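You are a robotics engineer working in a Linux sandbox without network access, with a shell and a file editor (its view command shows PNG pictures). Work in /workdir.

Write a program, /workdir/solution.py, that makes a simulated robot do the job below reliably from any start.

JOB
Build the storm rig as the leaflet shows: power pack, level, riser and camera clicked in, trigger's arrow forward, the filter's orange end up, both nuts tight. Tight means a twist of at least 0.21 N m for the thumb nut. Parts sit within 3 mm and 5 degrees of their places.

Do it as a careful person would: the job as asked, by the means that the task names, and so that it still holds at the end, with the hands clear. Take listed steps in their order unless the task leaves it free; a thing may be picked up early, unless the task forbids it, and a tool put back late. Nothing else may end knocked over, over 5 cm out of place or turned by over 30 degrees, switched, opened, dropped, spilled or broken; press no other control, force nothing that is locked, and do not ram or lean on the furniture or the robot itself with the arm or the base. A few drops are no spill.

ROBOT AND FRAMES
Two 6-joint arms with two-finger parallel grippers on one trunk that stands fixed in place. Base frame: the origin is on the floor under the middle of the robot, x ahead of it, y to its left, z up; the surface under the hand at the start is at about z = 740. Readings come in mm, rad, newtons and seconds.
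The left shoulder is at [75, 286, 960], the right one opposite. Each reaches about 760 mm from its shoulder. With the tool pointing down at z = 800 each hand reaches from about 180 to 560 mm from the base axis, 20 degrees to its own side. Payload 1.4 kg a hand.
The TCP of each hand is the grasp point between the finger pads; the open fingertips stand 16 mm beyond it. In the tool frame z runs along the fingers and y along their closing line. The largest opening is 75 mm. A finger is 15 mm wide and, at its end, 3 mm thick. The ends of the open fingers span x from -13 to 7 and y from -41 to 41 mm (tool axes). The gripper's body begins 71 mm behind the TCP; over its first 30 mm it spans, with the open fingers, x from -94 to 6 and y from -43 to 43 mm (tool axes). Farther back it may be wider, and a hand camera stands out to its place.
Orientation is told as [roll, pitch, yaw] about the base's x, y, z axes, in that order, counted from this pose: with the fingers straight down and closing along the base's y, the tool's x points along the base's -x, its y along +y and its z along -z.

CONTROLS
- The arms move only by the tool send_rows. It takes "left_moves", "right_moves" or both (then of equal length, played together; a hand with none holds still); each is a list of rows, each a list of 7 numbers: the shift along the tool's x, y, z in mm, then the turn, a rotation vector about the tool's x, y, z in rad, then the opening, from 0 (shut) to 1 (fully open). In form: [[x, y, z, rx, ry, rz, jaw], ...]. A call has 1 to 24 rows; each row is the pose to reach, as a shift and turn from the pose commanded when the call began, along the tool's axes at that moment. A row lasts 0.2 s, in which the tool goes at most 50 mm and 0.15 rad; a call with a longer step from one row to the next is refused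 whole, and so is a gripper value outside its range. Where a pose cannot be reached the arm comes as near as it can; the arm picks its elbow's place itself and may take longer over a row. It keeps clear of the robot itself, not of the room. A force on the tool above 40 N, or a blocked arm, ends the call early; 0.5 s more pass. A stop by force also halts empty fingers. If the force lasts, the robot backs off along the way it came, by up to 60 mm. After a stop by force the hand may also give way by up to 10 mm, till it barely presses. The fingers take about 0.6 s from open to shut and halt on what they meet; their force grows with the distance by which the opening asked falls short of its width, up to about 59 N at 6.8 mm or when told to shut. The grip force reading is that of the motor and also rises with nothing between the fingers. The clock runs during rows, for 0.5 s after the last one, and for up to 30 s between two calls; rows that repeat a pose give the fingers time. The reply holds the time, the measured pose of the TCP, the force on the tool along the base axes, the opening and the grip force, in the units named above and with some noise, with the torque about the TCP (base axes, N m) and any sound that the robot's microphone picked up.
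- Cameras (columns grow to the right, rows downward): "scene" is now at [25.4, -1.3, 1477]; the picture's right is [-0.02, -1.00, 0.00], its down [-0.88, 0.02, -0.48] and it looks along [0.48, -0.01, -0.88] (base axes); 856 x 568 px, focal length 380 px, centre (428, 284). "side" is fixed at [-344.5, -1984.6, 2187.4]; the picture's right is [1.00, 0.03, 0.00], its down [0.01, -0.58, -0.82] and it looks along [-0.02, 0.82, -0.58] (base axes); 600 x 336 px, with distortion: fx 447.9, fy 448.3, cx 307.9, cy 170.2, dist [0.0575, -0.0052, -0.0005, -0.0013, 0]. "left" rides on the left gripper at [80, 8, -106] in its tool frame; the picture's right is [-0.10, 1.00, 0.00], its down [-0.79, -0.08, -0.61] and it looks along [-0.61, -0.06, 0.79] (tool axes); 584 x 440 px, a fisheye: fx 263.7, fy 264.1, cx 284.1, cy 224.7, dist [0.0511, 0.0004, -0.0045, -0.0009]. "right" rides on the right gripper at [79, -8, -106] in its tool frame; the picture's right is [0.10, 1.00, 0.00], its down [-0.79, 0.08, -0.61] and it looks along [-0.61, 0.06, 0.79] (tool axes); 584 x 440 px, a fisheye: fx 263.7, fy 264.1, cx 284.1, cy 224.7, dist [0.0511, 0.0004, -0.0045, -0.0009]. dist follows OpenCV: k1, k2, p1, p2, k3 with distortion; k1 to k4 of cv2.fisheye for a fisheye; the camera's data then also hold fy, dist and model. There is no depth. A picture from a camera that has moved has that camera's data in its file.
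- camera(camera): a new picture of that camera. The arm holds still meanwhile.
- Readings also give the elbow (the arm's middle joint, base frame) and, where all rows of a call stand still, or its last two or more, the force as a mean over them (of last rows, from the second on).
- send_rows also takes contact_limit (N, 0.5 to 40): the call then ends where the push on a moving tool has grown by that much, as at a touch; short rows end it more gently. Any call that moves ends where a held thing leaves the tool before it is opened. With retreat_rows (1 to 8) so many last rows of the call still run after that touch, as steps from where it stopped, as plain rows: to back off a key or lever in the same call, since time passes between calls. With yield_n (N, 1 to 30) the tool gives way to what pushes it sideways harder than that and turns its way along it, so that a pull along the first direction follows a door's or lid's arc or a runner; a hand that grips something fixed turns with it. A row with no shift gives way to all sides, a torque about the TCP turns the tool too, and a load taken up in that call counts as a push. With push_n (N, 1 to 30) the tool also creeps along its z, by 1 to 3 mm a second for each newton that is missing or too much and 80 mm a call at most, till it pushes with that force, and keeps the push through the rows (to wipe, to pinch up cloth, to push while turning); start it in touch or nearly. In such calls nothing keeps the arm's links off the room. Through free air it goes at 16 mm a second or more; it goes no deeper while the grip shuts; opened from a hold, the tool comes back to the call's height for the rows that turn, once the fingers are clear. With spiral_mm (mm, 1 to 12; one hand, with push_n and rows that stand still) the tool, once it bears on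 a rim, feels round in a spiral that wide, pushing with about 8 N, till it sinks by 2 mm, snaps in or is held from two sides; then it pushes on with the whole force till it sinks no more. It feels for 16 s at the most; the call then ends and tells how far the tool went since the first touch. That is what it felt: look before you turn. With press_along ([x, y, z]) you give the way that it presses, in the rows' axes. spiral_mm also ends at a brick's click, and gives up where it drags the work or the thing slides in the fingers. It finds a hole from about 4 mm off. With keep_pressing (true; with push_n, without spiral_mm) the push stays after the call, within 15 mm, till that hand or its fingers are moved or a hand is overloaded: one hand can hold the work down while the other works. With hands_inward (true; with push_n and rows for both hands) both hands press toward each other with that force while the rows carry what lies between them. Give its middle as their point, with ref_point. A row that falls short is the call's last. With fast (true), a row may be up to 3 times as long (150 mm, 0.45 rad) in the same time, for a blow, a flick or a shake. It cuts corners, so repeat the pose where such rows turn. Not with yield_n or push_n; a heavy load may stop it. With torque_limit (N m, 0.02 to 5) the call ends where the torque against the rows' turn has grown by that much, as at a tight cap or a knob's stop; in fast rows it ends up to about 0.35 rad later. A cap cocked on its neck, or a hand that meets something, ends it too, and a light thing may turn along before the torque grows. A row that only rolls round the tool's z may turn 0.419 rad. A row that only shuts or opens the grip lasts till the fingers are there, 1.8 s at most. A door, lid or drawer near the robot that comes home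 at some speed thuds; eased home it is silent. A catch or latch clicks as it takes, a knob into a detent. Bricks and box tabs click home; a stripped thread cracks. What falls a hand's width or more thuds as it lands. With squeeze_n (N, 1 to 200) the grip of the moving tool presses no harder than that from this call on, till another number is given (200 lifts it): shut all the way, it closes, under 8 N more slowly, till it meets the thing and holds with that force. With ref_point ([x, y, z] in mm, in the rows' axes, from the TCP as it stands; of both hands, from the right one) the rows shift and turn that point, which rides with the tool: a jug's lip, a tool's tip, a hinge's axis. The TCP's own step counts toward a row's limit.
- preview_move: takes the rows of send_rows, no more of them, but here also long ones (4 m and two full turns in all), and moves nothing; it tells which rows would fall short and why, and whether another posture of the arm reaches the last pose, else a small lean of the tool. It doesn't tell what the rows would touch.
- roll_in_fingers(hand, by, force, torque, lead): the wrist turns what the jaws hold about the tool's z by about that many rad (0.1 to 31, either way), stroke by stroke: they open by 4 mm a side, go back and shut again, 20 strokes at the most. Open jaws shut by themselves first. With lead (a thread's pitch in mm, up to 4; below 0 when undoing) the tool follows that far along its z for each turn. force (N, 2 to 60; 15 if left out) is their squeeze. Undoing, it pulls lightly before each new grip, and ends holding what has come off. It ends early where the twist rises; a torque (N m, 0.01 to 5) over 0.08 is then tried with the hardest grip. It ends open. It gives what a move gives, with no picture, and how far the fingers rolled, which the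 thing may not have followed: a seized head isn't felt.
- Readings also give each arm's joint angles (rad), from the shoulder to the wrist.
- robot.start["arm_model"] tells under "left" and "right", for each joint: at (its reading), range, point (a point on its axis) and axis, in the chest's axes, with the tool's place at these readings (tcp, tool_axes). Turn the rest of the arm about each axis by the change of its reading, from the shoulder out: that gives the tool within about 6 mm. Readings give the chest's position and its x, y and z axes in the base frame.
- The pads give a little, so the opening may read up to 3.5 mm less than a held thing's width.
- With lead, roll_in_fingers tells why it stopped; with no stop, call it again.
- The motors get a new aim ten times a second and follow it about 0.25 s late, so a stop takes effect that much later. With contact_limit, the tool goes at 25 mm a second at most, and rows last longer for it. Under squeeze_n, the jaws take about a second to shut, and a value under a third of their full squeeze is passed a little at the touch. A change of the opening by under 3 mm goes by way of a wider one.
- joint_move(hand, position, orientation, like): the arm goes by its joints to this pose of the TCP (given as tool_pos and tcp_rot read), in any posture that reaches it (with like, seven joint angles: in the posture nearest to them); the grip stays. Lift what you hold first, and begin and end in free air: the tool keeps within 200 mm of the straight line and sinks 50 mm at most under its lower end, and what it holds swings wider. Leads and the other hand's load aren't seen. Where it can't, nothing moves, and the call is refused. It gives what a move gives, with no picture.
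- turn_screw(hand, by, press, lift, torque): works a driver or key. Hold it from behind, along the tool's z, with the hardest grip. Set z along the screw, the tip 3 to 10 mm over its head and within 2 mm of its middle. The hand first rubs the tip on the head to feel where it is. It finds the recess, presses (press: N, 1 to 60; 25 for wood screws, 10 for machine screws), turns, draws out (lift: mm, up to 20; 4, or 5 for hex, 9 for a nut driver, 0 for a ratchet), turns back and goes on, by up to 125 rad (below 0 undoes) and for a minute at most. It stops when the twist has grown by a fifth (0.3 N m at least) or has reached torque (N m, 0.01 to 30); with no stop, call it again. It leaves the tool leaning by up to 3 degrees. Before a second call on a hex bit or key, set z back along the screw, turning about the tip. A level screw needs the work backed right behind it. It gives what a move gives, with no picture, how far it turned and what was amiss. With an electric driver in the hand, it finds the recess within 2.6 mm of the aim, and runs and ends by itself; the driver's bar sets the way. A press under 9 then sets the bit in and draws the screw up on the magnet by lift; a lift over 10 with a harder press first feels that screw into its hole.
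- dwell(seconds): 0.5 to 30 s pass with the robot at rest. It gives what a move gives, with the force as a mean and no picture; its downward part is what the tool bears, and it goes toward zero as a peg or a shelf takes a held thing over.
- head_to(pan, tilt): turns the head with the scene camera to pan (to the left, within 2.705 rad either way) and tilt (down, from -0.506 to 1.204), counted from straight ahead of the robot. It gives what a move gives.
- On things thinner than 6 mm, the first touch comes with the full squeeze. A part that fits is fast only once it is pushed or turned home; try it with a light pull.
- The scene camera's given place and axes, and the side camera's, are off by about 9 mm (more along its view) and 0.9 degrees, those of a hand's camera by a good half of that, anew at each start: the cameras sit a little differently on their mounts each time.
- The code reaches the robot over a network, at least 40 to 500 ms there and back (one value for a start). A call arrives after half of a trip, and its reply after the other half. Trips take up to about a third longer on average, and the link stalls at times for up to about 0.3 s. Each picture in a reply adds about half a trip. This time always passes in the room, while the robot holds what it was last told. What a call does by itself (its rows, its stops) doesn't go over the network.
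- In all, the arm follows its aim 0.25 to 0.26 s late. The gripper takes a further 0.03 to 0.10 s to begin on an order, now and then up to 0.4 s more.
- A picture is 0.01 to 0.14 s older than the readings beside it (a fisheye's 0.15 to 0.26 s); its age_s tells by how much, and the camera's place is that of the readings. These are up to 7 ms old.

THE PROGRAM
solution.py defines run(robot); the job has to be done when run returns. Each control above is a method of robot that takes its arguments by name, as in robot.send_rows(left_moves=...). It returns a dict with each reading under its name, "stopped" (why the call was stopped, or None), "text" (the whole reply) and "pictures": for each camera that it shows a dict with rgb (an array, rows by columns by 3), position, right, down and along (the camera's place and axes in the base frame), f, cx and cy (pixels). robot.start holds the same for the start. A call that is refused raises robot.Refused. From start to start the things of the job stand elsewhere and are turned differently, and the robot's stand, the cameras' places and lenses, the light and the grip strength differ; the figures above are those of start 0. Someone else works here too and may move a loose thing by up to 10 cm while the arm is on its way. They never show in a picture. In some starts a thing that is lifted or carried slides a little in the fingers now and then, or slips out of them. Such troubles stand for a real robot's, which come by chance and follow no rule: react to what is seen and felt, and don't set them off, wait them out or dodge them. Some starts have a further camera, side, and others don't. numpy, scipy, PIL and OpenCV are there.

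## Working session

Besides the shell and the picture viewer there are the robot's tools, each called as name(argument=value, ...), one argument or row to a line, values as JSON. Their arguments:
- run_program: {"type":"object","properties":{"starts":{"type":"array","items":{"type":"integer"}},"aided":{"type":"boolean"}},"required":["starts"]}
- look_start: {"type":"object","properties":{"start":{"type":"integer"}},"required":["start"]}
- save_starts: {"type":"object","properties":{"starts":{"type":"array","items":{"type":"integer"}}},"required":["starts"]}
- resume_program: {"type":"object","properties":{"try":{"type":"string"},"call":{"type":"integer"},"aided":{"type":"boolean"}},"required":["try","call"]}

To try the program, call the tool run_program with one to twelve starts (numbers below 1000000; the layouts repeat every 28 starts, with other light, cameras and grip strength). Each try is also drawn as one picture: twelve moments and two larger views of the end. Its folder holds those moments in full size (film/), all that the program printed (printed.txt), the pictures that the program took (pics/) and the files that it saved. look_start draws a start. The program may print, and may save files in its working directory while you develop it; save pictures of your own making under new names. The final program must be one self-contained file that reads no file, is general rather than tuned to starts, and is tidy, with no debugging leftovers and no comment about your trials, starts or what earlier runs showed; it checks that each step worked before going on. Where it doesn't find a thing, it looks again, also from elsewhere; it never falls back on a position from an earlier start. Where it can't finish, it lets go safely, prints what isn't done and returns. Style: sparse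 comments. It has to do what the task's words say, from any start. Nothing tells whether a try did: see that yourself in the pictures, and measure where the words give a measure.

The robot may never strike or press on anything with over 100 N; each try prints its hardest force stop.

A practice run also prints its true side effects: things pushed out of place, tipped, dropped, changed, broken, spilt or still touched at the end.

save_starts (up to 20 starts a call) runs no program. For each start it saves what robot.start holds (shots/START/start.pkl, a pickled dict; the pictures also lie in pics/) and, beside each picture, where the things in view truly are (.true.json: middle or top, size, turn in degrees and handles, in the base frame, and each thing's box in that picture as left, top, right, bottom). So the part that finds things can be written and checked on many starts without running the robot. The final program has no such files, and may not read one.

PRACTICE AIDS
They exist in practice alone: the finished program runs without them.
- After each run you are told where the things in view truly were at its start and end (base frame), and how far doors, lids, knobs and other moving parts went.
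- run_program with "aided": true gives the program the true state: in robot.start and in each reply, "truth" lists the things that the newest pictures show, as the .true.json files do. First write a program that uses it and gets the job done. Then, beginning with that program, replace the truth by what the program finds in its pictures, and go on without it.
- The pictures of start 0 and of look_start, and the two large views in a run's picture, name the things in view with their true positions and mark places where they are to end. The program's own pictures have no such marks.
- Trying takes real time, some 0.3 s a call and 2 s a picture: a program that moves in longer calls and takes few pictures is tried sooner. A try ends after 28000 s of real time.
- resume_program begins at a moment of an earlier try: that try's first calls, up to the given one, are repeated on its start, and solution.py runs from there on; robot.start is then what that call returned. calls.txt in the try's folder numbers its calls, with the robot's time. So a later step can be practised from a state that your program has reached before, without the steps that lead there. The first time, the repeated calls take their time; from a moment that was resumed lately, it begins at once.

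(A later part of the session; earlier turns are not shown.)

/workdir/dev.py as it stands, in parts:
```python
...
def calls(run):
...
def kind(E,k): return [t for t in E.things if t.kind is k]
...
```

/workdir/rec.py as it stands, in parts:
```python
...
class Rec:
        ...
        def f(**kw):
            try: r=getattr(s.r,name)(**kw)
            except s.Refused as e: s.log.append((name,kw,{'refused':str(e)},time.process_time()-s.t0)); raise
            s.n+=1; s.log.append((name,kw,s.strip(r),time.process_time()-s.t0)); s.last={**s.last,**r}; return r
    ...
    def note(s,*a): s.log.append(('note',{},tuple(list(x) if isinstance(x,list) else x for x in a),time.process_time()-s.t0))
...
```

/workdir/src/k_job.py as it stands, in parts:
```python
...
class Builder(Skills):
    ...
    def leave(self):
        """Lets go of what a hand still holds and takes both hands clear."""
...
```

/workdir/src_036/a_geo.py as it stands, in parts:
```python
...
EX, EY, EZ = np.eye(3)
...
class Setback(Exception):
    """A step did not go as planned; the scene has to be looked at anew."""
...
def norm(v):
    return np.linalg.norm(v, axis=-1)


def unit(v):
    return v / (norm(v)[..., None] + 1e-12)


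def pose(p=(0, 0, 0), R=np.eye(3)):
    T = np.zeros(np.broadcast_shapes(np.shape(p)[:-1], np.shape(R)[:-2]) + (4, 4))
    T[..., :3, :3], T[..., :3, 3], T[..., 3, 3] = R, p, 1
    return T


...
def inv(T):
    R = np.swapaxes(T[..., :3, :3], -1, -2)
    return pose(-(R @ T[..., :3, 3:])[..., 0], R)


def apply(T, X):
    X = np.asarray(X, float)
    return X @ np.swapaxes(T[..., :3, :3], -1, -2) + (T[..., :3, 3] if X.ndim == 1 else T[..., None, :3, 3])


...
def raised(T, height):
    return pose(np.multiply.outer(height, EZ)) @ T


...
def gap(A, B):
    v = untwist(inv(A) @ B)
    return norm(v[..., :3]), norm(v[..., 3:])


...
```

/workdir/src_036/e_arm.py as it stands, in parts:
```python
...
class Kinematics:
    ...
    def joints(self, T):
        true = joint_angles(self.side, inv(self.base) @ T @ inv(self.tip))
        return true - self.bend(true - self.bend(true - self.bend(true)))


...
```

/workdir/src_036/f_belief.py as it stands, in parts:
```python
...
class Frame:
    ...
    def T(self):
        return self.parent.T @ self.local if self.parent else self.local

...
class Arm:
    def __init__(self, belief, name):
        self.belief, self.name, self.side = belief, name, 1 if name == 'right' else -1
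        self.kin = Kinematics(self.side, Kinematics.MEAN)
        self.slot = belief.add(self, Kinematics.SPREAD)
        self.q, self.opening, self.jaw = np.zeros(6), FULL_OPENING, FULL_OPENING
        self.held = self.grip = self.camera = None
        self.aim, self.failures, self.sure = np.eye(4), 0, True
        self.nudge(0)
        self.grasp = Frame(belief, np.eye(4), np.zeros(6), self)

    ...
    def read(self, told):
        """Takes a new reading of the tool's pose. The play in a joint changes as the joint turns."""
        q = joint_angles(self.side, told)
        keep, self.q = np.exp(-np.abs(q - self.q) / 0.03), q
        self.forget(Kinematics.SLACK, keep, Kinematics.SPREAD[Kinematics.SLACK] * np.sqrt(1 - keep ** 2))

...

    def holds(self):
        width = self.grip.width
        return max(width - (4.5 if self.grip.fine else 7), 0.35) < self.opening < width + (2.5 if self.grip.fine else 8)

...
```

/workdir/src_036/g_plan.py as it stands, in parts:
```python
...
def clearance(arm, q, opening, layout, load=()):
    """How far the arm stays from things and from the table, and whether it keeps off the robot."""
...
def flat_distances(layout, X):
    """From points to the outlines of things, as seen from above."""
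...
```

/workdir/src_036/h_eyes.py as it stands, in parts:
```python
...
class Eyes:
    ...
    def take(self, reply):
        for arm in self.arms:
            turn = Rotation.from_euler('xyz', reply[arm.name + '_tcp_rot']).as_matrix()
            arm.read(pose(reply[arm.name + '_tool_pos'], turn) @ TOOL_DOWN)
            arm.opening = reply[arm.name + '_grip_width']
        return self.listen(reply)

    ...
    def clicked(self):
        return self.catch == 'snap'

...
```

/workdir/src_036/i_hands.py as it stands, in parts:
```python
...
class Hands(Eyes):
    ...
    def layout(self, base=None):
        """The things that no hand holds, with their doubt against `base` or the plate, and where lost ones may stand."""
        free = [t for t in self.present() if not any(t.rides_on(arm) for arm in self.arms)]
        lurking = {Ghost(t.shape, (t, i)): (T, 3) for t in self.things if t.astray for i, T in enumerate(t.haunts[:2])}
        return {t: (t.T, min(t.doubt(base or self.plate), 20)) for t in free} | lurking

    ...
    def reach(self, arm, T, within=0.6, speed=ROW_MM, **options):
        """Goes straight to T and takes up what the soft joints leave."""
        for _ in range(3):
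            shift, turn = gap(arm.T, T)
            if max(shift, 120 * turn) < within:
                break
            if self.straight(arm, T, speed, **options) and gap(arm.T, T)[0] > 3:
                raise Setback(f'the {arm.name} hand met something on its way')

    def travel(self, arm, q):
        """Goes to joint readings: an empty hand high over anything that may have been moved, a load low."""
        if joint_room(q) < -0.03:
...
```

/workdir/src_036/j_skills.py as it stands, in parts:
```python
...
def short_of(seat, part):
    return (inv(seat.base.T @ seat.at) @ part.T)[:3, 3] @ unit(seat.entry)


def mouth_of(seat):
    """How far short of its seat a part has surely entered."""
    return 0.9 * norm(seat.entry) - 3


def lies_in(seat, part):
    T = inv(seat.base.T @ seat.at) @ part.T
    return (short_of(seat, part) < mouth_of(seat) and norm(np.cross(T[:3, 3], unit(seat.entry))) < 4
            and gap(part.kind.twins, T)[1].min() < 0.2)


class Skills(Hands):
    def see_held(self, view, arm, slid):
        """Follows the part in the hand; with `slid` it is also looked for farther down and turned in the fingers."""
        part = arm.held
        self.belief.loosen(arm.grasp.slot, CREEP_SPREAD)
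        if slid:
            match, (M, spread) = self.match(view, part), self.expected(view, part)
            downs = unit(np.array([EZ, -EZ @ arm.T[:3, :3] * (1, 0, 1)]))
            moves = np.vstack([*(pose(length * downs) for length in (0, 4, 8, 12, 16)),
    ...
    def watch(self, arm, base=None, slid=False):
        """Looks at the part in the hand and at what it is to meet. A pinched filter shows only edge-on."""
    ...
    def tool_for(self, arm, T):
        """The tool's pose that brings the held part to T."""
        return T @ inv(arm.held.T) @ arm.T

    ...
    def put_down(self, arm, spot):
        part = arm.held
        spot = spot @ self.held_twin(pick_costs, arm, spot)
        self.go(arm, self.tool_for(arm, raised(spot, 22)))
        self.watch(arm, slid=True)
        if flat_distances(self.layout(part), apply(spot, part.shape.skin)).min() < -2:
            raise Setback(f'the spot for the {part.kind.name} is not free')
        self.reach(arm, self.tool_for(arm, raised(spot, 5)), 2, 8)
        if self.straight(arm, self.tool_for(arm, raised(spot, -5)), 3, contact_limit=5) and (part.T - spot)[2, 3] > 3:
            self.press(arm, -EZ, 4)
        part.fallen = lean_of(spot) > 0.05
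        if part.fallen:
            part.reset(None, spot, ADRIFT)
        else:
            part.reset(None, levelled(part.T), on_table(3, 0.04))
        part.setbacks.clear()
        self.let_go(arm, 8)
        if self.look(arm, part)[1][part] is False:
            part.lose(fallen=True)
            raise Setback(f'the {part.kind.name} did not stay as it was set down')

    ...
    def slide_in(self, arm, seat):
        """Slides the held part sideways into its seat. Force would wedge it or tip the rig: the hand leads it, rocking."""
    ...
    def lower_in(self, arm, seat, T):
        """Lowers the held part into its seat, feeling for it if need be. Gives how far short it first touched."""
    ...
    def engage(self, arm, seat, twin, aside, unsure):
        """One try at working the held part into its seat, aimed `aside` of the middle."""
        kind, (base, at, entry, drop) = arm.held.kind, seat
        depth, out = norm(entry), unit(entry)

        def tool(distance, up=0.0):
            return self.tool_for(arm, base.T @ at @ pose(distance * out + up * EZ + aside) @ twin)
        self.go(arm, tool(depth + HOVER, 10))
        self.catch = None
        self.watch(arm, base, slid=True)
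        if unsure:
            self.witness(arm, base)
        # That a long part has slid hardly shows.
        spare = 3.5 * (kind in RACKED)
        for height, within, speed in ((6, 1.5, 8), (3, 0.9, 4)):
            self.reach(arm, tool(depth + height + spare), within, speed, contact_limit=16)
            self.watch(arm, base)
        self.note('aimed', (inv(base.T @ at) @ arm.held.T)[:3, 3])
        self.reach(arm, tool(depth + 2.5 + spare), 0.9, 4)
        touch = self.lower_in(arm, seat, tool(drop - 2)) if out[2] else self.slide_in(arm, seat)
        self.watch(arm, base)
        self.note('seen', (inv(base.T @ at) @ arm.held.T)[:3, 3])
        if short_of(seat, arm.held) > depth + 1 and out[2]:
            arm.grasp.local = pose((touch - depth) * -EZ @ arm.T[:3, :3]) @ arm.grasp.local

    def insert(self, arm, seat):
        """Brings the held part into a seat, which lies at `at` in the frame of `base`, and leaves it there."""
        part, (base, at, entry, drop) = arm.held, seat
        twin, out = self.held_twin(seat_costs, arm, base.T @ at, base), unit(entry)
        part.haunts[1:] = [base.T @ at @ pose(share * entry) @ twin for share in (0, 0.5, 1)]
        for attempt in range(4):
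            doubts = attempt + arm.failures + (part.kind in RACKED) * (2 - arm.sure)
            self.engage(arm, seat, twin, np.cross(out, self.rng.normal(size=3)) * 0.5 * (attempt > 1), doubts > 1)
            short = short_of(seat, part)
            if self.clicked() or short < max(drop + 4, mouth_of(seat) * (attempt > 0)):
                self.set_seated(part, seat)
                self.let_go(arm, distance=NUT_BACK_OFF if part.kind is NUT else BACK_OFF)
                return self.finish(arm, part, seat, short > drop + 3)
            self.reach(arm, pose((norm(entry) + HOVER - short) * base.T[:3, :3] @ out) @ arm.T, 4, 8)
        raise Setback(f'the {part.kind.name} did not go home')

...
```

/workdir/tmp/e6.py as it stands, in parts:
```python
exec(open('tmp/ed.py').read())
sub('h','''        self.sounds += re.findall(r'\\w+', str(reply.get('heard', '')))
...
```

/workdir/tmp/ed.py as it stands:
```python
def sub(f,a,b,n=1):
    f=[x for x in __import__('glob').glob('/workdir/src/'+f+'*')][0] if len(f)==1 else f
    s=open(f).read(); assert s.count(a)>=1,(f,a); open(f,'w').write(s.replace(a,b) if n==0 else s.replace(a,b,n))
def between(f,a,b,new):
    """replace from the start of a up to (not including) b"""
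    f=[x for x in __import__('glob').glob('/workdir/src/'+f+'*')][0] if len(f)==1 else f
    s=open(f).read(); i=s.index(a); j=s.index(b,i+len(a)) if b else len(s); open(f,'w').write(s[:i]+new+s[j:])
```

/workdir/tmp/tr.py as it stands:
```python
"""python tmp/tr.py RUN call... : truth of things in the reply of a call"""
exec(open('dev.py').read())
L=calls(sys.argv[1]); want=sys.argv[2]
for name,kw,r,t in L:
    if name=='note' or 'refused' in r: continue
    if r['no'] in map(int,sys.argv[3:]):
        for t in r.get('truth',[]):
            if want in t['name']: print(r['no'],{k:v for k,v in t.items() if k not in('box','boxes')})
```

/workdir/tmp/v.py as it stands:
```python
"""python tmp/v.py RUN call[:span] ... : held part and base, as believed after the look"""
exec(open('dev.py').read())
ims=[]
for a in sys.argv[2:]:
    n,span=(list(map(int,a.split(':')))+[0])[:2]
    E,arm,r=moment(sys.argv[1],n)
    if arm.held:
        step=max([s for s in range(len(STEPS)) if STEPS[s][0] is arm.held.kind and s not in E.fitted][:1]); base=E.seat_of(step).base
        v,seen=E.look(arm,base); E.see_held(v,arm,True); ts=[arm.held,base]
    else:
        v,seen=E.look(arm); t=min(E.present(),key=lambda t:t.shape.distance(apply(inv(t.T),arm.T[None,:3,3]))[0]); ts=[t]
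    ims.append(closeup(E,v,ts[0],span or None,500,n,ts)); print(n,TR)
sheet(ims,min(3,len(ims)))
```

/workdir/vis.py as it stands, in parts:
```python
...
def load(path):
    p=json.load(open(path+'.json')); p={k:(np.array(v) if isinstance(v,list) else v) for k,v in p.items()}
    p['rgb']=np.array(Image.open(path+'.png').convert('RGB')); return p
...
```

```bash
cd /workdir && python show.py 036_start133 2 392 470 | cut -c1-150; for c in 400 405 412 420 432 440 445 452; do python tmp/tr.py 036_start133 post $c | cut -c1-140; done
```

```text
== 036_start133
392 l 5 {'contact_limit': 16} [340.1 -235.6 957.8] F [-4. 4. 17.] w 15.0 
393 l 5 {'contact_limit': 16} [340.5 -236. 953.4] F [-3. 2. 23.] w 15.0 
394 look ?plat0.14/15
394 held post0.65/25
395 l 7 {'contact_limit': 16} [339.2 -234.8 951.3] F [-2. 0. 24.] w 15.0 
396 l 6 {'contact_limit': 16} [339. -234.5 945.7] F [-3. 0. 26.] w 15.0 
397 l 6 {'contact_limit': 16} [339.5 -234.7 945.5] F [-4. 2. 23.] w 15.0 
398 look ?plat0.15/55
398 held post0.63/9
398 aimed [6.2 -3. 41. ]
402 l 17 {'contact_limit': 6} [340.4 -244.4 953.5] F [-3. 2. -2.] w 15.0 stopped in row 3 (left hand): touch
402 lowered [25.4 -6.2 48.7]
403 l 6 {'push_n': 8, 'spiral_mm': 3} [343.3 -242.8 928.7] F [-1. 0. 10.] w 15.0 the left tool went since the first touch: [1.1, 1.3, 0.0]
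403 spiral [27.8 -2. 24. ]
404 l 8 {'push_n': 6} [343.7 -243.2 928.9] F [-3. 4. 6.] w 15.0 
405 look plat0.64/21
405 held post0.60/3
405 seen [28.7 -3.9 27.1]
409 look plat0.62/4
409 held post0.72/13
412 look plat0.66/2
412 held post0.68/29
412 witness [6.4 -0.2 11.4 1.2 -1.7 -2.4]
415 l 6 {'contact_limit': 16} [338.5 -229.2 959.1] F [-0. 0. -0.] w 15.0 
416 l 3 {'contact_limit': 16} [338.5 -228. 956.1] F [3. -8. 2.] w 15.0 
417 l 3 {'contact_limit': 16} [338.8 -226.9 955.5] F [-2. -3. -2.] w 15.0 
418 look plat0.59/7
418 held !post0.64/47
419 l 3 {'contact_limit': 16} [339.4 -225.6 956.3] F [-2. 0. -2.] w 15.0 
420 l 3 {'contact_limit': 16} [340.5 -224.9 951.8] F [2. -8. 1.] w 15.0 
421 l 3 {'contact_limit': 16} [340.7 -224.4 954.6] F [-2. 1. -1.] w 15.0 
422 look plat0.61/1
422 held !post0.62/46
422 aimed [-2.1 2.5 39.1]
426 l 16 {'contact_limit': 6} [340.9 -226. 955.2] F [-3. 4. -2.] w 15.0 stopped in row 2 (left hand): touch
426 lowered [-0.2 1.7 39.5]
427 l 6 {'push_n': 8, 'spiral_mm': 3} [345.9 -229.8 920.6] F [-1. 1. 0.] w 15.0 the left tool went since the first touch: [4.3, -1.0, -10.3] stopped i
427 spiral [16.6 5.8 4.6]
428 l 8 {'push_n': 6} [346.8 -231.6 919.1] F [1. -2. 6.] w 15.0 
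429 look plat0.54/5
429 held ?post0.27/3
429 seen [19.9 7.3 3.7]
432 look plat0.46/3 !post0.05/1
432 left [0. 0. 0.] None False
437 look ?plat0.43/3 !post0.18/23
441 l 8 {'contact_limit': 5} [336.2 -221.3 981.8] F [1. -2. 1.] w 0.0 stopped in row 4 (left hand): touch
442 l 8 {'push_n': 8} [336. -221.2 952. ] F [4. -4. 1.] w 0.0 
444 look ?plat0.36/1 !post0.20/26
444 pressed home [0. 0. 0.] None False
449 look plat0.58/1
449 confirm False -0.0
451 look plat0.52/4 stan0.77/0
451 confirm False -0.4
453 look plat0.62/2
453 confirm False 0.0
453 trace 
453 PRINT Setback: the roof post is not in its seat.
455 survey plat0.74/1 roof0.95/4 leaf0.89/15 nut0.93/5 nut0.93/5
458 look stan0.69/2
458 guesses [343.5 -565.2 757.2] [(0.19, [433.0, -632.0, 767.0], 91), (0.18, [390.0, -590.0, 757.0], 90), (0.17, [431.0, -520.0, 758.0], 91)]
460 look plat0.63/1 stan0.67/1
460 guesses [332.4 -219.9 750. ] [(0.62, [613.0, 84.0, 762.0], 91), (0.41, [556.0, 47.0, 757.0], 88), (0.4, [560.0, 50.0, 758.0], 91)]
464 look !post0.29/9 plat0.66/3
466 look !post0.16/31
466 decide roof post [(0.0, 0), (0.14, 0), (0.15, 83), (0.23, 90), (0.09, 82), (0.13, 90), (0.07, 91), (0.11, 90), (0.12, 89), (0.1, 90), (0.1, 13), (
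400 {'name': 'roof post', 'centre': [455.0, 270.0, 847.0], 'size': [16.0, 16.0, 204.0], 'yaw': -90.0, 'tilt': 0, 'foot_top_z': [745.0, 949.0
400 {'name': 'roof post', 'centre': [345.0, -230.0, 883.0], 'size': [16.0, 16.0, 204.0], 'yaw': -164.0, 'tilt': 0, 'foot_top_z': [781.0, 985
405 {'name': 'roof post', 'centre': [455.0, 270.0, 847.0], 'size': [16.0, 16.0, 204.0], 'yaw': -90.0, 'tilt': 0, 'foot_top_z': [745.0, 949.0
405 {'name': 'roof post', 'centre': [349.0, -239.0, 851.0], 'size': [16.0, 16.0, 204.0], 'yaw': -165.0, 'tilt': 2, 'foot_top_z': [749.0, 953
412 {'name': 'roof post', 'centre': [455.0, 270.0, 847.0], 'size': [16.0, 16.0, 204.0], 'yaw': -90.0, 'tilt': 0, 'foot_top_z': [745.0, 949.0
412 {'name': 'roof post', 'centre': [351.0, -233.0, 880.0], 'size': [16.0, 16.0, 204.0], 'yaw': -164.0, 'tilt': 4, 'foot_top_z': [778.0, 983
420 {'name': 'roof post', 'centre': [455.0, 270.0, 847.0], 'size': [16.0, 16.0, 204.0], 'yaw': -90.0, 'tilt': 0, 'foot_top_z': [745.0, 949.0
420 {'name': 'roof post', 'centre': [351.0, -226.0, 872.0], 'size': [16.0, 16.0, 204.0], 'yaw': -165.0, 'tilt': 8, 'foot_top_z': [770.0, 975
432 {'name': 'roof post', 'centre': [455.0, 270.0, 847.0], 'size': [16.0, 16.0, 204.0], 'yaw': -90.0, 'tilt': 0, 'foot_top_z': [745.0, 949.0
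432 {'name': 'roof post', 'centre': [356.0, -212.0, 833.0], 'size': [16.0, 16.0, 204.0], 'yaw': -163.0, 'tilt': 28, 'foot_top_z': [739.0, 92
440 {'name': 'roof post', 'centre': [455.0, 270.0, 847.0], 'size': [16.0, 16.0, 204.0], 'yaw': -90.0, 'tilt': 0, 'foot_top_z': [745.0, 949.0
440 {'name': 'roof post', 'centre': [356.0, -212.0, 833.0], 'size': [16.0, 16.0, 204.0], 'yaw': -163.0, 'tilt': 28, 'foot_top_z': [739.0, 92
445 {'name': 'roof post', 'centre': [455.0, 270.0, 847.0], 'size': [16.0, 16.0, 204.0], 'yaw': -90.0, 'tilt': 0, 'foot_top_z': [745.0, 949.0
445 {'name': 'roof post', 'centre': [356.0, -212.0, 833.0], 'size': [16.0, 16.0, 204.0], 'yaw': -163.0, 'tilt': 28, 'foot_top_z': [739.0, 92
452 {'name': 'roof post', 'centre': [455.0, 270.0, 847.0], 'size': [16.0, 16.0, 204.0], 'yaw': -90.0, 'tilt': 0, 'foot_top_z': [745.0, 949.0
452 {'name': 'roof post', 'centre': [356.0, -212.0, 833.0], 'size': [16.0, 16.0, 204.0], 'yaw': -163.0, 'tilt': 28, 'foot_top_z': [739.0, 92
```

```bash
cd /workdir && for c in 399 404 413 420 432 438 450 463 477 492 509 516 528 548 575; do python tmp/tr.py 036_start127 graduated $c | cut -c1-160; done; python tmp/tr.py 036_start127 holder 413 463 | cut -c1-160; python tmp/v.py 036_start127 413:150 420:200 432:150 438:200 450:150 516:200 2>&1 | tail -6
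```

```text
399 {'name': 'tall graduated filter', 'centre': [505.0, -481.0, 828.0], 'size': [75.0, 2.0, 100.0], 'yaw': -89.0, 'tilt': 1, 'foot_top_z': [778.0, 878.0]}
404 {'name': 'tall graduated filter', 'centre': [248.0, -114.0, 950.0], 'size': [75.0, 2.0, 100.0], 'yaw': 92.0, 'tilt': 1, 'foot_top_z': [900.0, 1001.0]}
413 {'name': 'tall graduated filter', 'centre': [250.0, -112.0, 928.0], 'size': [75.0, 2.0, 100.0], 'yaw': 91.0, 'tilt': 2, 'foot_top_z': [876.0, 979.0]}
420 {'name': 'tall graduated filter', 'centre': [251.0, -112.0, 950.0], 'size': [75.0, 2.0, 100.0], 'yaw': 91.0, 'tilt': 1, 'foot_top_z': [899.0, 1000.0]}
432 {'name': 'tall graduated filter', 'centre': [252.0, -123.0, 928.0], 'size': [75.0, 2.0, 100.0], 'yaw': 90.0, 'tilt': 4, 'foot_top_z': [876.0, 979.0]}
438 {'name': 'tall graduated filter', 'centre': [250.0, -120.0, 949.0], 'size': [75.0, 2.0, 100.0], 'yaw': 90.0, 'tilt': 3, 'foot_top_z': [898.0, 1001.0]}
450 {'name': 'tall graduated filter', 'centre': [254.0, -120.0, 927.0], 'size': [75.0, 2.0, 100.0], 'yaw': 90.0, 'tilt': 5, 'foot_top_z': [875.0, 979.0]}
463 {'name': 'tall graduated filter', 'centre': [254.0, -119.0, 927.0], 'size': [75.0, 2.0, 100.0], 'yaw': 89.0, 'tilt': 5, 'foot_top_z': [875.0, 979.0]}
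477 {'name': 'tall graduated filter', 'centre': [254.0, -120.0, 927.0], 'size': [75.0, 2.0, 100.0], 'yaw': 89.0, 'tilt': 4, 'foot_top_z': [876.0, 979.0]}
492 {'name': 'tall graduated filter', 'centre': [252.0, -121.0, 927.0], 'size': [75.0, 2.0, 100.0], 'yaw': 90.0, 'tilt': 5, 'foot_top_z': [874.0, 979.0]}
509 {'name': 'tall graduated filter', 'centre': [253.0, -122.0, 927.0], 'size': [75.0, 2.0, 100.0], 'yaw': 88.0, 'tilt': 7, 'foot_top_z': [874.0, 979.0]}
516 {'name': 'tall graduated filter', 'centre': [255.0, -121.0, 951.0], 'size': [75.0, 2.0, 100.0], 'yaw': 89.0, 'tilt': 7, 'foot_top_z': [899.0, 1004.0]}
528 {'name': 'tall graduated filter', 'centre': [252.0, -115.0, 929.0], 'size': [75.0, 2.0, 100.0], 'yaw': 89.0, 'tilt': 3, 'foot_top_z': [879.0, 979.0]}
548 {'name': 'tall graduated filter', 'centre': [500.0, -480.0, 795.0], 'size': [75.0, 2.0, 100.0], 'yaw': -91.0, 'tilt': 1, 'foot_top_z': [745.0, 845.0]}
575 {'name': 'tall graduated filter', 'centre': [250.0, -115.0, 850.0], 'size': [75.0, 2.0, 100.0], 'yaw': 91.0, 'tilt': 1, 'foot_top_z': [800.0, 900.0]}
413 {'name': 'filter holder', 'centre': [257.0, -116.0, 838.0], 'size': [84.0, 23.0, 83.0], 'yaw': -89.0, 'tilt': 1, 'foot_top_z': [796.0, 880.0]}
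463 {'name': 'filter holder', 'centre': [257.0, -116.0, 838.0], 'size': [84.0, 23.0, 83.0], 'yaw': -89.0, 'tilt': 1, 'foot_top_z': [796.0, 879.0]}
413 ['filt0.60/4']
420 ['plat0.69/1']
432 ['filt0.89/29']
438 ['plat0.72/2', 'roof0.80/1']
450 ['filt0.50/4']
516 ['plat0.71/1']
```

View /workdir/tmp/m.png

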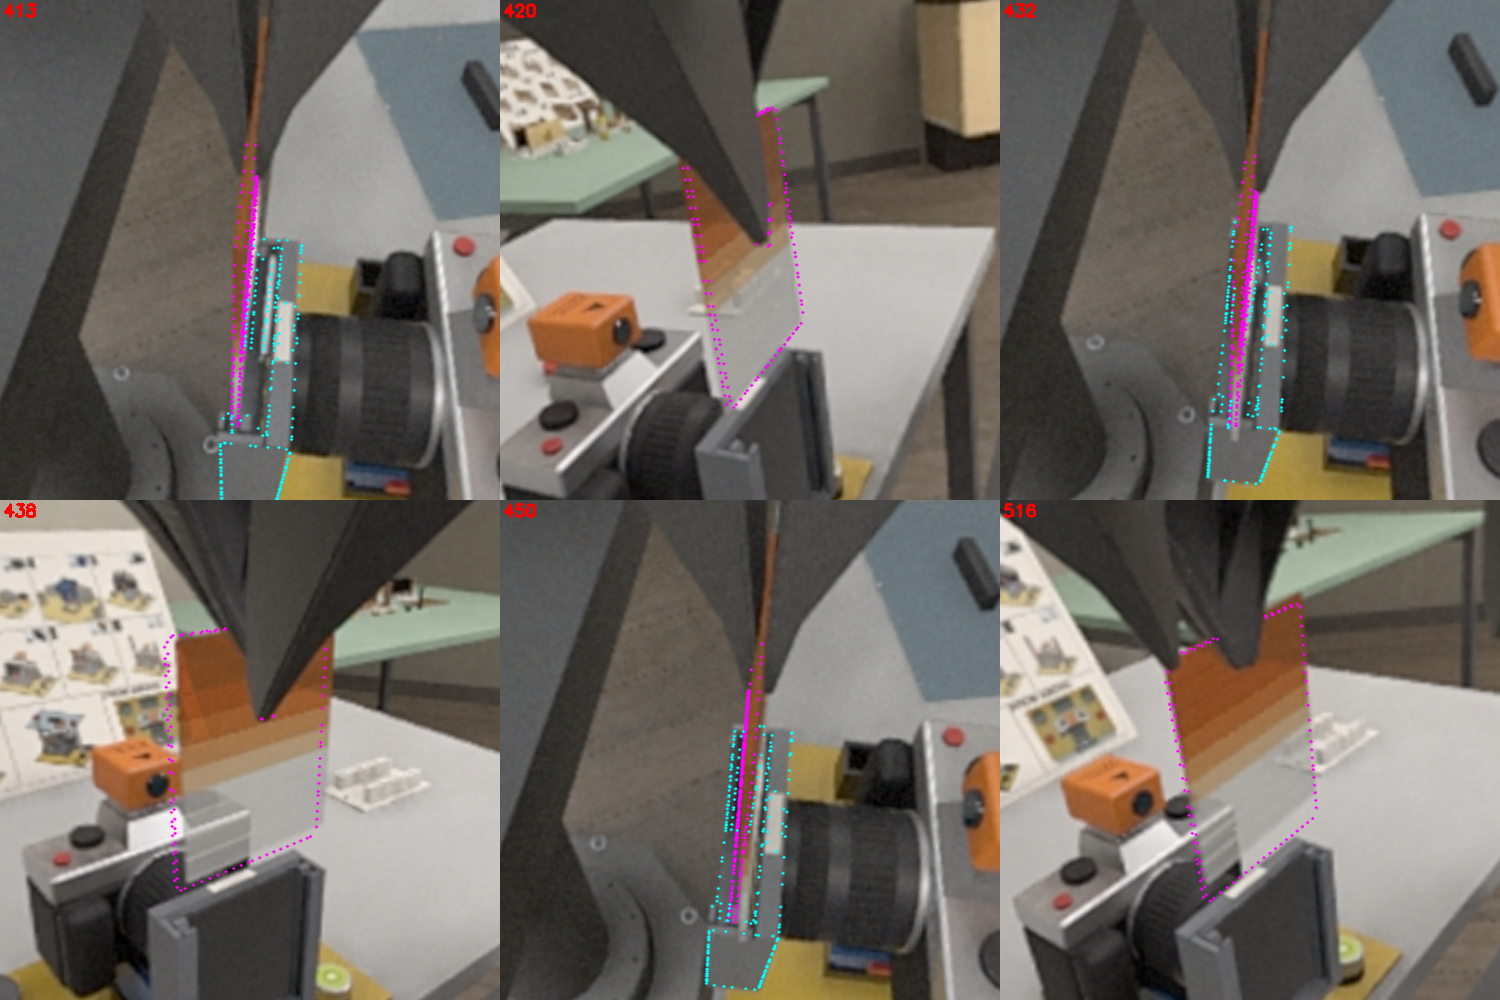

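```bash
cd /workdir && cat > tmp/att.py <<'EOF'
import glob,pickle,sys,numpy as np
from collections import defaultdict
names='lev pack w w riser cam trig hold dark tall post post roof nut nut'.split()
A=defaultdict(list); F=[]; LAT=defaultdict(list)
for pat in sys.argv[1:]:
  for d in sorted(glob.glob('/workdir/runs/'+pat)):
    L=pickle.load(open(d+'/calls.pkl','rb')); c=defaultdict(int); sp=defaultdict(int); step=None; n=-1; fs=[]; seen=None
    for name,kw,r,t in L:
        if name=='note':
            if r[0]=='mark': step=r[1]
            if r[0]=='aimed':
                c[step]+=1
                if fs: F.append((max(fs),d[-6:],n,names[step]))
                fs=[]
            if r[0]=='spiral': sp[step]+=1
            if r[0]=='seen': seen=r[1]
            if r[0]=='left' and seen is not None and step!=6: LAT[names[step]].append(round(float(np.hypot(*seen[:2])),1)); seen=None
            continue
        n+=1
        if kw.get('contact_limit')==16 and 'refused' not in r:
            a='left' if 'left_moves' in kw else 'right'; fs.append(r[a+'_wrist_force'][2])
    for s in c: A[names[s]].append((c[s],sp[s]))
for k,v in A.items(): print(k,len(v),'spirals',sum(x[1]>0 for x in v),'multi',[x[0] for x in v if x[0]>1], 'lateral top',sorted(LAT[k])[-4:])
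print(sorted(F)[-14:]); print(np.percentile([f[0] for f in F],[5,50,95]))
EOF
python tmp/att.py '034_*' '035_*' '036_*'; python show.py 036_start123 2 92 120 | cut -c1-200
```

```text
lev 36 spirals 6 multi [] lateral top [1.9, 2.0, 2.4, 2.4]
pack 35 spirals 4 multi [2, 2] lateral top [2.2, 2.4, 2.7, 2.8]
w 70 spirals 13 multi [2, 3, 2, 2, 2, 2] lateral top [3.5, 4.2, 4.3, 4.5]
riser 35 spirals 0 multi [] lateral top [0.6, 0.6, 0.6, 0.6]
cam 35 spirals 1 multi [2] lateral top [1.4, 1.5, 1.6, 2.0]
trig 35 spirals 4 multi [2] lateral top []
hold 35 spirals 2 multi [2] lateral top [1.0, 1.0, 1.1, 1.1]
dark 35 spirals 3 multi [] lateral top [1.1, 1.3, 1.5, 1.6]
tall 33 spirals 3 multi [3, 2, 10] lateral top [1.8, 2.2, 2.7, 20.6]
post 63 spirals 31 multi [3, 3, 2, 2, 2, 2, 2, 2, 2, 2, 3] lateral top [10.7, 17.8, 21.2, 24.6]
roof 31 spirals 2 multi [2, 2] lateral top [3.9, 4.2, 4.4, 12.1]
nut 62 spirals 0 multi [] lateral top [1.2, 1.4, 1.5, 1.6]
[(1.8, 'tart88', 288, 'trig'), (1.8, 'tart96', 402, 'tall'), (2.0, 'art111', 547, 'nut'), (2.1, 'art123', 426, 'tall'), (2.1, 'tart80', 281, 'trig'), (2.2, 'tart77', 636, 'nut'), (2.3, 'art119', 285, 'trig'), (2.5, 'art127', 525, 'tall'), (2.8, 'art120', 280, 'trig'), (4.6, 'art118', 307, 'trig'), (5.5, 'tart71', 623, 'tall'), (25.6, 'art133', 398, 'post'), (26.4, 'tart88', 411, 'post'), (27.9, 'art109', 353, 'hold')]
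[-3.08  0.3   1.58]
== 036_start123
95 look pack0.71/7 leve0.78/14 nut0.74/12
97 look pack0.56/20 leve0.73/14 nut0.71/6
98 r 7 {'contact_limit': 14} [629.1 -242.1 766. ] F [-2. -0. 2.] w 42.7 
99 r 3 {'contact_limit': 14} [626.9 -242.9 763.7] F [0. 0. 0.] w 42.7 
101 down 0
104 look stan0.72/15 filt0.92/2 filt0.91/2
104 slid [-1.9 0. 0.2 0. 0.2 0. ] [0.47, 0.26, 0.04, 0.02, 0.02, 0.0, 0.02, 0.0, 0.0, 0.11, 0.27, 0.7, 0.75]
104 held leve0.76/0
106 r 4  [417.5 -624.7 772.4] F [-1. 2. 7.] w 23.5 stopped in row 3 (right hand): the force on the tool passed its limit at 42 N (the readings are from after the stop)
106 trace 
106 PRINT Setback: the right hand met something on its way.
107 survey plat0.92/0 roof0.99/3 leaf0.87/14 rise0.61/2 nut0.93/4 nut0.94/4 trig0.90/0 came0.89/1 pack0.87/6 weig0.97/2 weig0.98/1 hold0.91/3
107 down 62
110 look came0.54/10 hold0.66/9
110 slid [1. 0. 0.1 0. -0.1 0. ] [0.51, 0.74, 0.75, 0.59, 0.57, 0.03, 0.23, 0.21, 0.21, 0.15, 0.84, 0.64, 0.58]
110 held leve0.91/3
114 r 6 {'contact_limit': 5} [568.5 -259.5 760.4] F [1. -1. 2.] w 23.5 stopped in row 5 (right hand): touch
117 look came0.50/4 hold0.83/0 !leve0.20/3 nut0.84/0
117 trace 
117 PRINT Setback: the bubble level did not stay as it was set down.
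120 survey plat0.92/0 roof0.98/3 leaf0.88/14 rise0.67/1 nut0.93/4 nut0.94/4 trig0.90/0 came0.90/1 pack0.87/6 weig0.97/2 weig0.98/1 hold0.92/2
```

```bash
cd /workdir && python - <<'EOF'
exec(open('tmp/ed.py').read())
sub('f',"self.aim, self.failures, self.sure = np.eye(4), 0, True","self.aim, self.failures, self.sure, self.borne = np.eye(4), 0, True, False")
sub('h',"""            arm.opening = reply[arm.name + '_grip_width']
""","""            arm.opening, arm.borne = reply[arm.name + '_grip_width'], reply[arm.name + '_wrist_force'][2] > 9
""")
sub('i',"""                raise Setback(f'the {arm.name} hand met something on its way')
""","""                raise Setback(f'the {arm.name} hand met something on its way')
            if arm.borne:
                break
""")
sub('i','"""Goes straight to T and takes up what the soft joints leave."""','"""Goes straight to T and takes up what the soft joints leave, unless something bears the hand."""')
sub('j','''def mouth_of(seat):''','''def aside_of(seat, part):
    return norm(np.cross((inv(seat.base.T @ seat.at) @ part.T)[:3, 3], unit(seat.entry)))


def mouth_of(seat):''')
between('j','def lies_in(seat, part):','class Skills','''def lies_in(seat, part):
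    return (short_of(seat, part) < mouth_of(seat) and aside_of(seat, part) < 4
            and gap(seat.base.T @ seat.at @ part.kind.twins, part.T)[1].min() < 0.2)


''')
between('j','        for height, within, speed in ((6, 1.5, 8), (3, 0.9, 4)):','    def insert(self','''        for height, within, speed in ((6, 1.5, 8), (3, 0.9, 4)):
            self.reach(arm, tool(depth + height + spare), within, speed, contact_limit=16)
            if arm.borne and out[2]:
                return arm.regard_slid(short_of(seat, arm.held) - depth)
            self.watch(arm, base)
        self.note('aimed', (inv(base.T @ at) @ arm.held.T)[:3, 3])
        self.reach(arm, tool(depth + 2.5 + spare), 0.9, 4)
        touch = self.lower_in(arm, seat, tool(drop - 2)) if out[2] else self.slide_in(arm, seat)
        self.watch(arm, base)
        self.note('seen', (inv(base.T @ at) @ arm.held.T)[:3, 3])
        if short_of(seat, arm.held) > depth + 1 and out[2]:
            arm.regard_slid(touch - depth)

''')
sub('f','''    def holds(self):''','''    def regard_slid(self, distance):
        """Takes it that the held part hangs so much lower than was thought."""
        self.grasp.local = pose(-distance * EZ @ self.T[:3, :3]) @ self.grasp.local

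    def holds(self):''')
sub('j',"if self.clicked() or short < max(drop + 4, mouth_of(seat) * (attempt > 0)):","if self.clicked() or short < max(drop + 4, mouth_of(seat) * (attempt > 0)) and aside_of(seat, part) < 8:")
sub('j','''        if flat_distances(self.layout(part), apply(spot, part.shape.skin)).min() < -2:
            raise Setback(f'the spot for the {part.kind.name} is not free')
        self.reach(arm, self.tool_for(arm, raised(spot, 5)), 2, 8)
''','''        things, table, _ = clearance(arm, arm.kin.joints(self.tool_for(arm, spot))[None], arm.opening, self.layout(part))
        if min(flat_distances(self.layout(part), apply(spot, part.shape.skin)).min() + 2, things[0] + 6, table[0] + 4) < 0:
            raise Setback(f'there is no room to set the {part.kind.name} down')
        self.reach(arm, self.tool_for(arm, raised(spot, 5)), 2, 8, contact_limit=16)
''')
EOF
echo "Arm.borne=False" >> rec.py; sed -n 1,30p tmp/mock.py | cut -c1-220; cat > tmp/fz.py <<'EOF'
import glob,pickle,sys,numpy as np
out=[];tot=0
for d in sorted(glob.glob('/workdir/runs/03[56]_*')):
    L=pickle.load(open(d+'/calls.pkl','rb')); n=-1
    for name,kw,r,t in L:
        if name=='note': continue
        n+=1
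        if name=='send_rows' and 'refused' not in r and 'push_n' not in kw:
            a='left' if 'left_moves' in kw else 'right'; f=r[a+'_wrist_force'][2]; tot+=1
            if f>7 and len(kw[a+'_moves'])>2: out.append((d[-3:],n,round(f),kw.get('contact_limit'),round(r[a+'_tool_pos'][2]),round(r[a+'_grip_width'])))
print(tot,len(out)); print(out)
EOF
python tmp/fz.py; for a in "036_start126 207 213" "036_start132 80 85" "036_start132 97 101"; do python show.py $(echo $a | cut -d' ' -f1) 3 $(echo $a | cut -d' ' -f2,3) | cut -c1-150;  done
```

```text
"""no-vision mock: python tmp/mock.py layouts..."""
exec(open('dev.py').read())
import re
class Mock:
    class Refused(Exception): pass
    def __init__(s,st): s.start=st; s.r={k:v for k,v in st.items() if k!='pictures'}; s.n=0; s.rows=0; s.log=[]; s.pics=0
    def note(s,*a):
        if a[0] not in('state','mark','look','survey'): s.log.append(a)
    def send_rows(s,**kw):
        s.n+=1; h='left' if 'left_moves' in kw else 'right'; rows=np.array(kw[h+'_moves']); arm=s.E.arms[h=='right']; s.rows+=len(rows)
        P=twist(np.vstack([np.zeros(6),rows[:,:6]])); a,b=gap(P[:-1],P[1:])
        if a.max()>50 or b.max()>.15 or len(rows)>24: raise s.Refused(f'step {a.max()} {b.max()} {len(rows)}')
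        T=arm.told(arm.q)@P[-1]
        if 'contact_limit' in kw and arm.held and kw['contact_limit']<10: T=raised(T,2 if kw['contact_limit']==6 else 5) if arm.held.kind is not TRIGGER else T
        s.r[h+'_tool_pos']=T[:3,3]; s.r[h+'_tcp_rot']=Rotation.from_matrix((T@TOOL_DOWN)[:3,:3]).as_euler('xyz')
        w=rows[-1,6]*75; s.r[h+'_grip_width']=w if w>0 or not arm.grip else arm.grip.width-.5
        return {**s.r,'stopped':None,'text':'',**({'heard':'snap'} if 'push_n' in kw else {})}
    def roll_in_fingers(s,**kw): return {**s.r,'stopped':'twist','text':''}
def world(s):
    f=f'tmp/world{s}.pkl'; st=pickle.load(open(f'shots/{s}/start.pkl','rb')); R=Mock(st)
    if not os.path.exists(f):
        E=Builder(R); from_truth(E,truth_of(s),.5); v=E.view(st['pictures']['scene'])
        for t in E.loose(): E.track(v,t)
        E.outline_table(v); E.find(v,E.things[2],.3); E.outline_table(v); from_truth(E,truth_of(s),.5); E.belief.P*=0.02
        open(f,'wb').write(freeze(E))
    E=R.E=thaw(open(f,'rb').read(),R)
    E.stuck=set()
    for a in E.arms: a.nudge(Kinematics.MEAN-a.kin.values)
    for t in E.things: t.examined=True; t.setbacks=Counter(); t.rack=(t.parent,t.local); t.haunts=[]
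    return E,R
14460 74
[('103', 446, 7, None, 964, 28), ('109', 347, 10, 16, 968, 7), ('109', 348, 17, 16, 967, 7), ('109', 350, 22, 16, 966, 7), ('109', 351, 27, 16, 963, 7), ('109', 352, 28, 16, 962, 7), ('109', 354, 28, None, 960, 7), ('109', 355, 28, None, 959, 7), ('109', 356, 27, None, 959, 7), ('109', 357, 16, 6, 964, 7), ('t87', 618, 7, None, 961, 28), ('t87', 619, 7, None, 960, 28), ('t87', 846, 8, None, 962, 29), ('t87', 847, 8, None, 969, 29), ('t88', 404, 13, 16, 972, 15), ('t88', 405, 15, 16, 972, 15), ('t88', 406, 18, 16, 971, 15), ('t88', 408, 24, 16, 966, 15), ('t88', 409, 22, 16, 965, 15), ('t88', 410, 26, 16, 965, 15), ('t88', 412, 28, None, 964, 15), ('t88', 413, 27, None, 964, 15), ('t88', 414, 29, None, 964, 15), ('t88', 415, 13, 6, 970, 15), ('t88', 548, 7, None, 964, 28), ('t88', 718, 8, None, 957, 28), ('t93', 590, 8, None, 962, 29), ('t96', 684, 7, None, 958, 28), ('t96', 751, 8, None, 956, 29), ('t96', 836, 11, None, 800, 40), ('118', 582, 7, None, 961, 28), ('118', 616, 7, None, 959, 28), ('118', 709, 8, None, 960, 29), ('120', 115, 8, None, 784, 70), ('120', 517, 8, None, 963, 29), ('120', 539, 8, None, 961, 29), ('120', 540, 8, None, 961, 29), ('120', 573, 7, None, 958, 29), ('123', 105, 22, None, 770, 24), ('123', 274, 8, None, 797, 0), ('125', 492, 9, None, 961, 28), ('125', 493, 11, None, 959, 28), ('125', 645, 7, None, 960, 29), ('125', 666, 8, None, 960, 28), ('126', 615, 7, None, 962, 28), ('126', 778, 8, None, 962, 28), ('128', 506, 9, None, 959, 28), ('128', 507, 8, None, 958, 28), ('128', 661, 8, None, 963, 28), ('128', 662, 7, None, 963, 28), ('129', 550, 8, None, 964, 28), ('129', 607, 9, None, 960, 28), ('129', 713, 9, None, 963, 28), ('129', 714, 8, None, 962, 28), ('129', 725, 9, None, 961, 28), ('130', 532, 8, None, 960, 28),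 ('130', 681, 7, None, 960, 29), ('132', 576, 8, None, 965, 28), ('132', 577, 8, None, 967, 28), ('132', 587, 8, None, 964, 28), ('132', 588, 9, None, 965, 28), ('132', 612, 8, None, 962, 28), ('133', 391, 14, 16, 960, 15), ('133', 392, 17, 16, 958, 15), ('133', 393, 23, 16, 953, 15), ('133', 395, 24, 16, 951, 15), ('133', 396, 26, 16, 946, 15), ('133', 397, 23, 16, 946, 15), ('133', 399, 26, None, 945, 15), ('133', 400, 28, None, 945, 15), ('133', 401, 25, None, 945, 15), ('133', 873, 7, None, 963, 28), ('133', 874, 10, None, 964, 28), ('133', 905, 8, None, 962, 29)]
== 036_start126
207 l 6 {'push_n': 8} [719.3 174. 770. ] F [-2. 1. 10.] w 0.0 
208 l 6 {'push_n': 8} [711. 167.5 772.8] F [0. 5. 9.] w 0.0 
209 l 8 {'push_n': 8} [693.4 145.6 770. ] F [2. 6. 9.] w 0.0 
210 l 6 {'push_n': 8} [676.2 131. 769.9] F [6. 3. 9.] w 0.0 
211 l 6 {'push_n': 8} [660.1 116.6 769.7] F [1. 6. 9.] w 0.0 
212 l 5  [648.8 111.9 766.7] F [-0. 1. -1.] w 0.0 
212 trace 
212 PRINT Setback: the left arm fell short of its way.
213 l 5  [629.5 101.3 787.4] F [3. -3. -2.] w 0.0 
== 036_start132
80 look plat0.77/8 roof0.97/2 nut0.93/1 leve0.66/1
81 r 5  [259.4 95.7 808.9] F [-1. -2. 1.] w 48.2 
82 r 5  [259.4 95.7 808.9] F [-0. -2. 1.] w 48.2 
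83 r 5  [259.4 95.7 808.9] F [-1. -2. 0.] w 48.2 
84 r 12 {'contact_limit': 14} [259.5 95.7 808.9] F [-1. -3. 0.] w 48.2 
84 trace 
84 PRINT Setback: the right arm fell short of its way.
85 r 16  [426. -203.3 975.3] F [2. 1. 0.] w 48.2 
== 036_start132
97 r 5  [257.4 92.9 808.2] F [-1. -4. -0.] w 48.2 
98 r 5  [257.6 93.3 808.5] F [-2. -2. -0.] w 48.2 
99 r 5  [257.6 93.3 808.5] F [-2. -2. 0.] w 48.2 
100 r 10 {'contact_limit': 14} [257.7 93.3 808.5] F [-1. -2. 0.] w 48.2 
100 trace 
100 PRINT Setback: the right arm fell short of its way.
101 r 16  [425.4 -201.6 973.3] F [3. 1. 0.] w 48.2 
```

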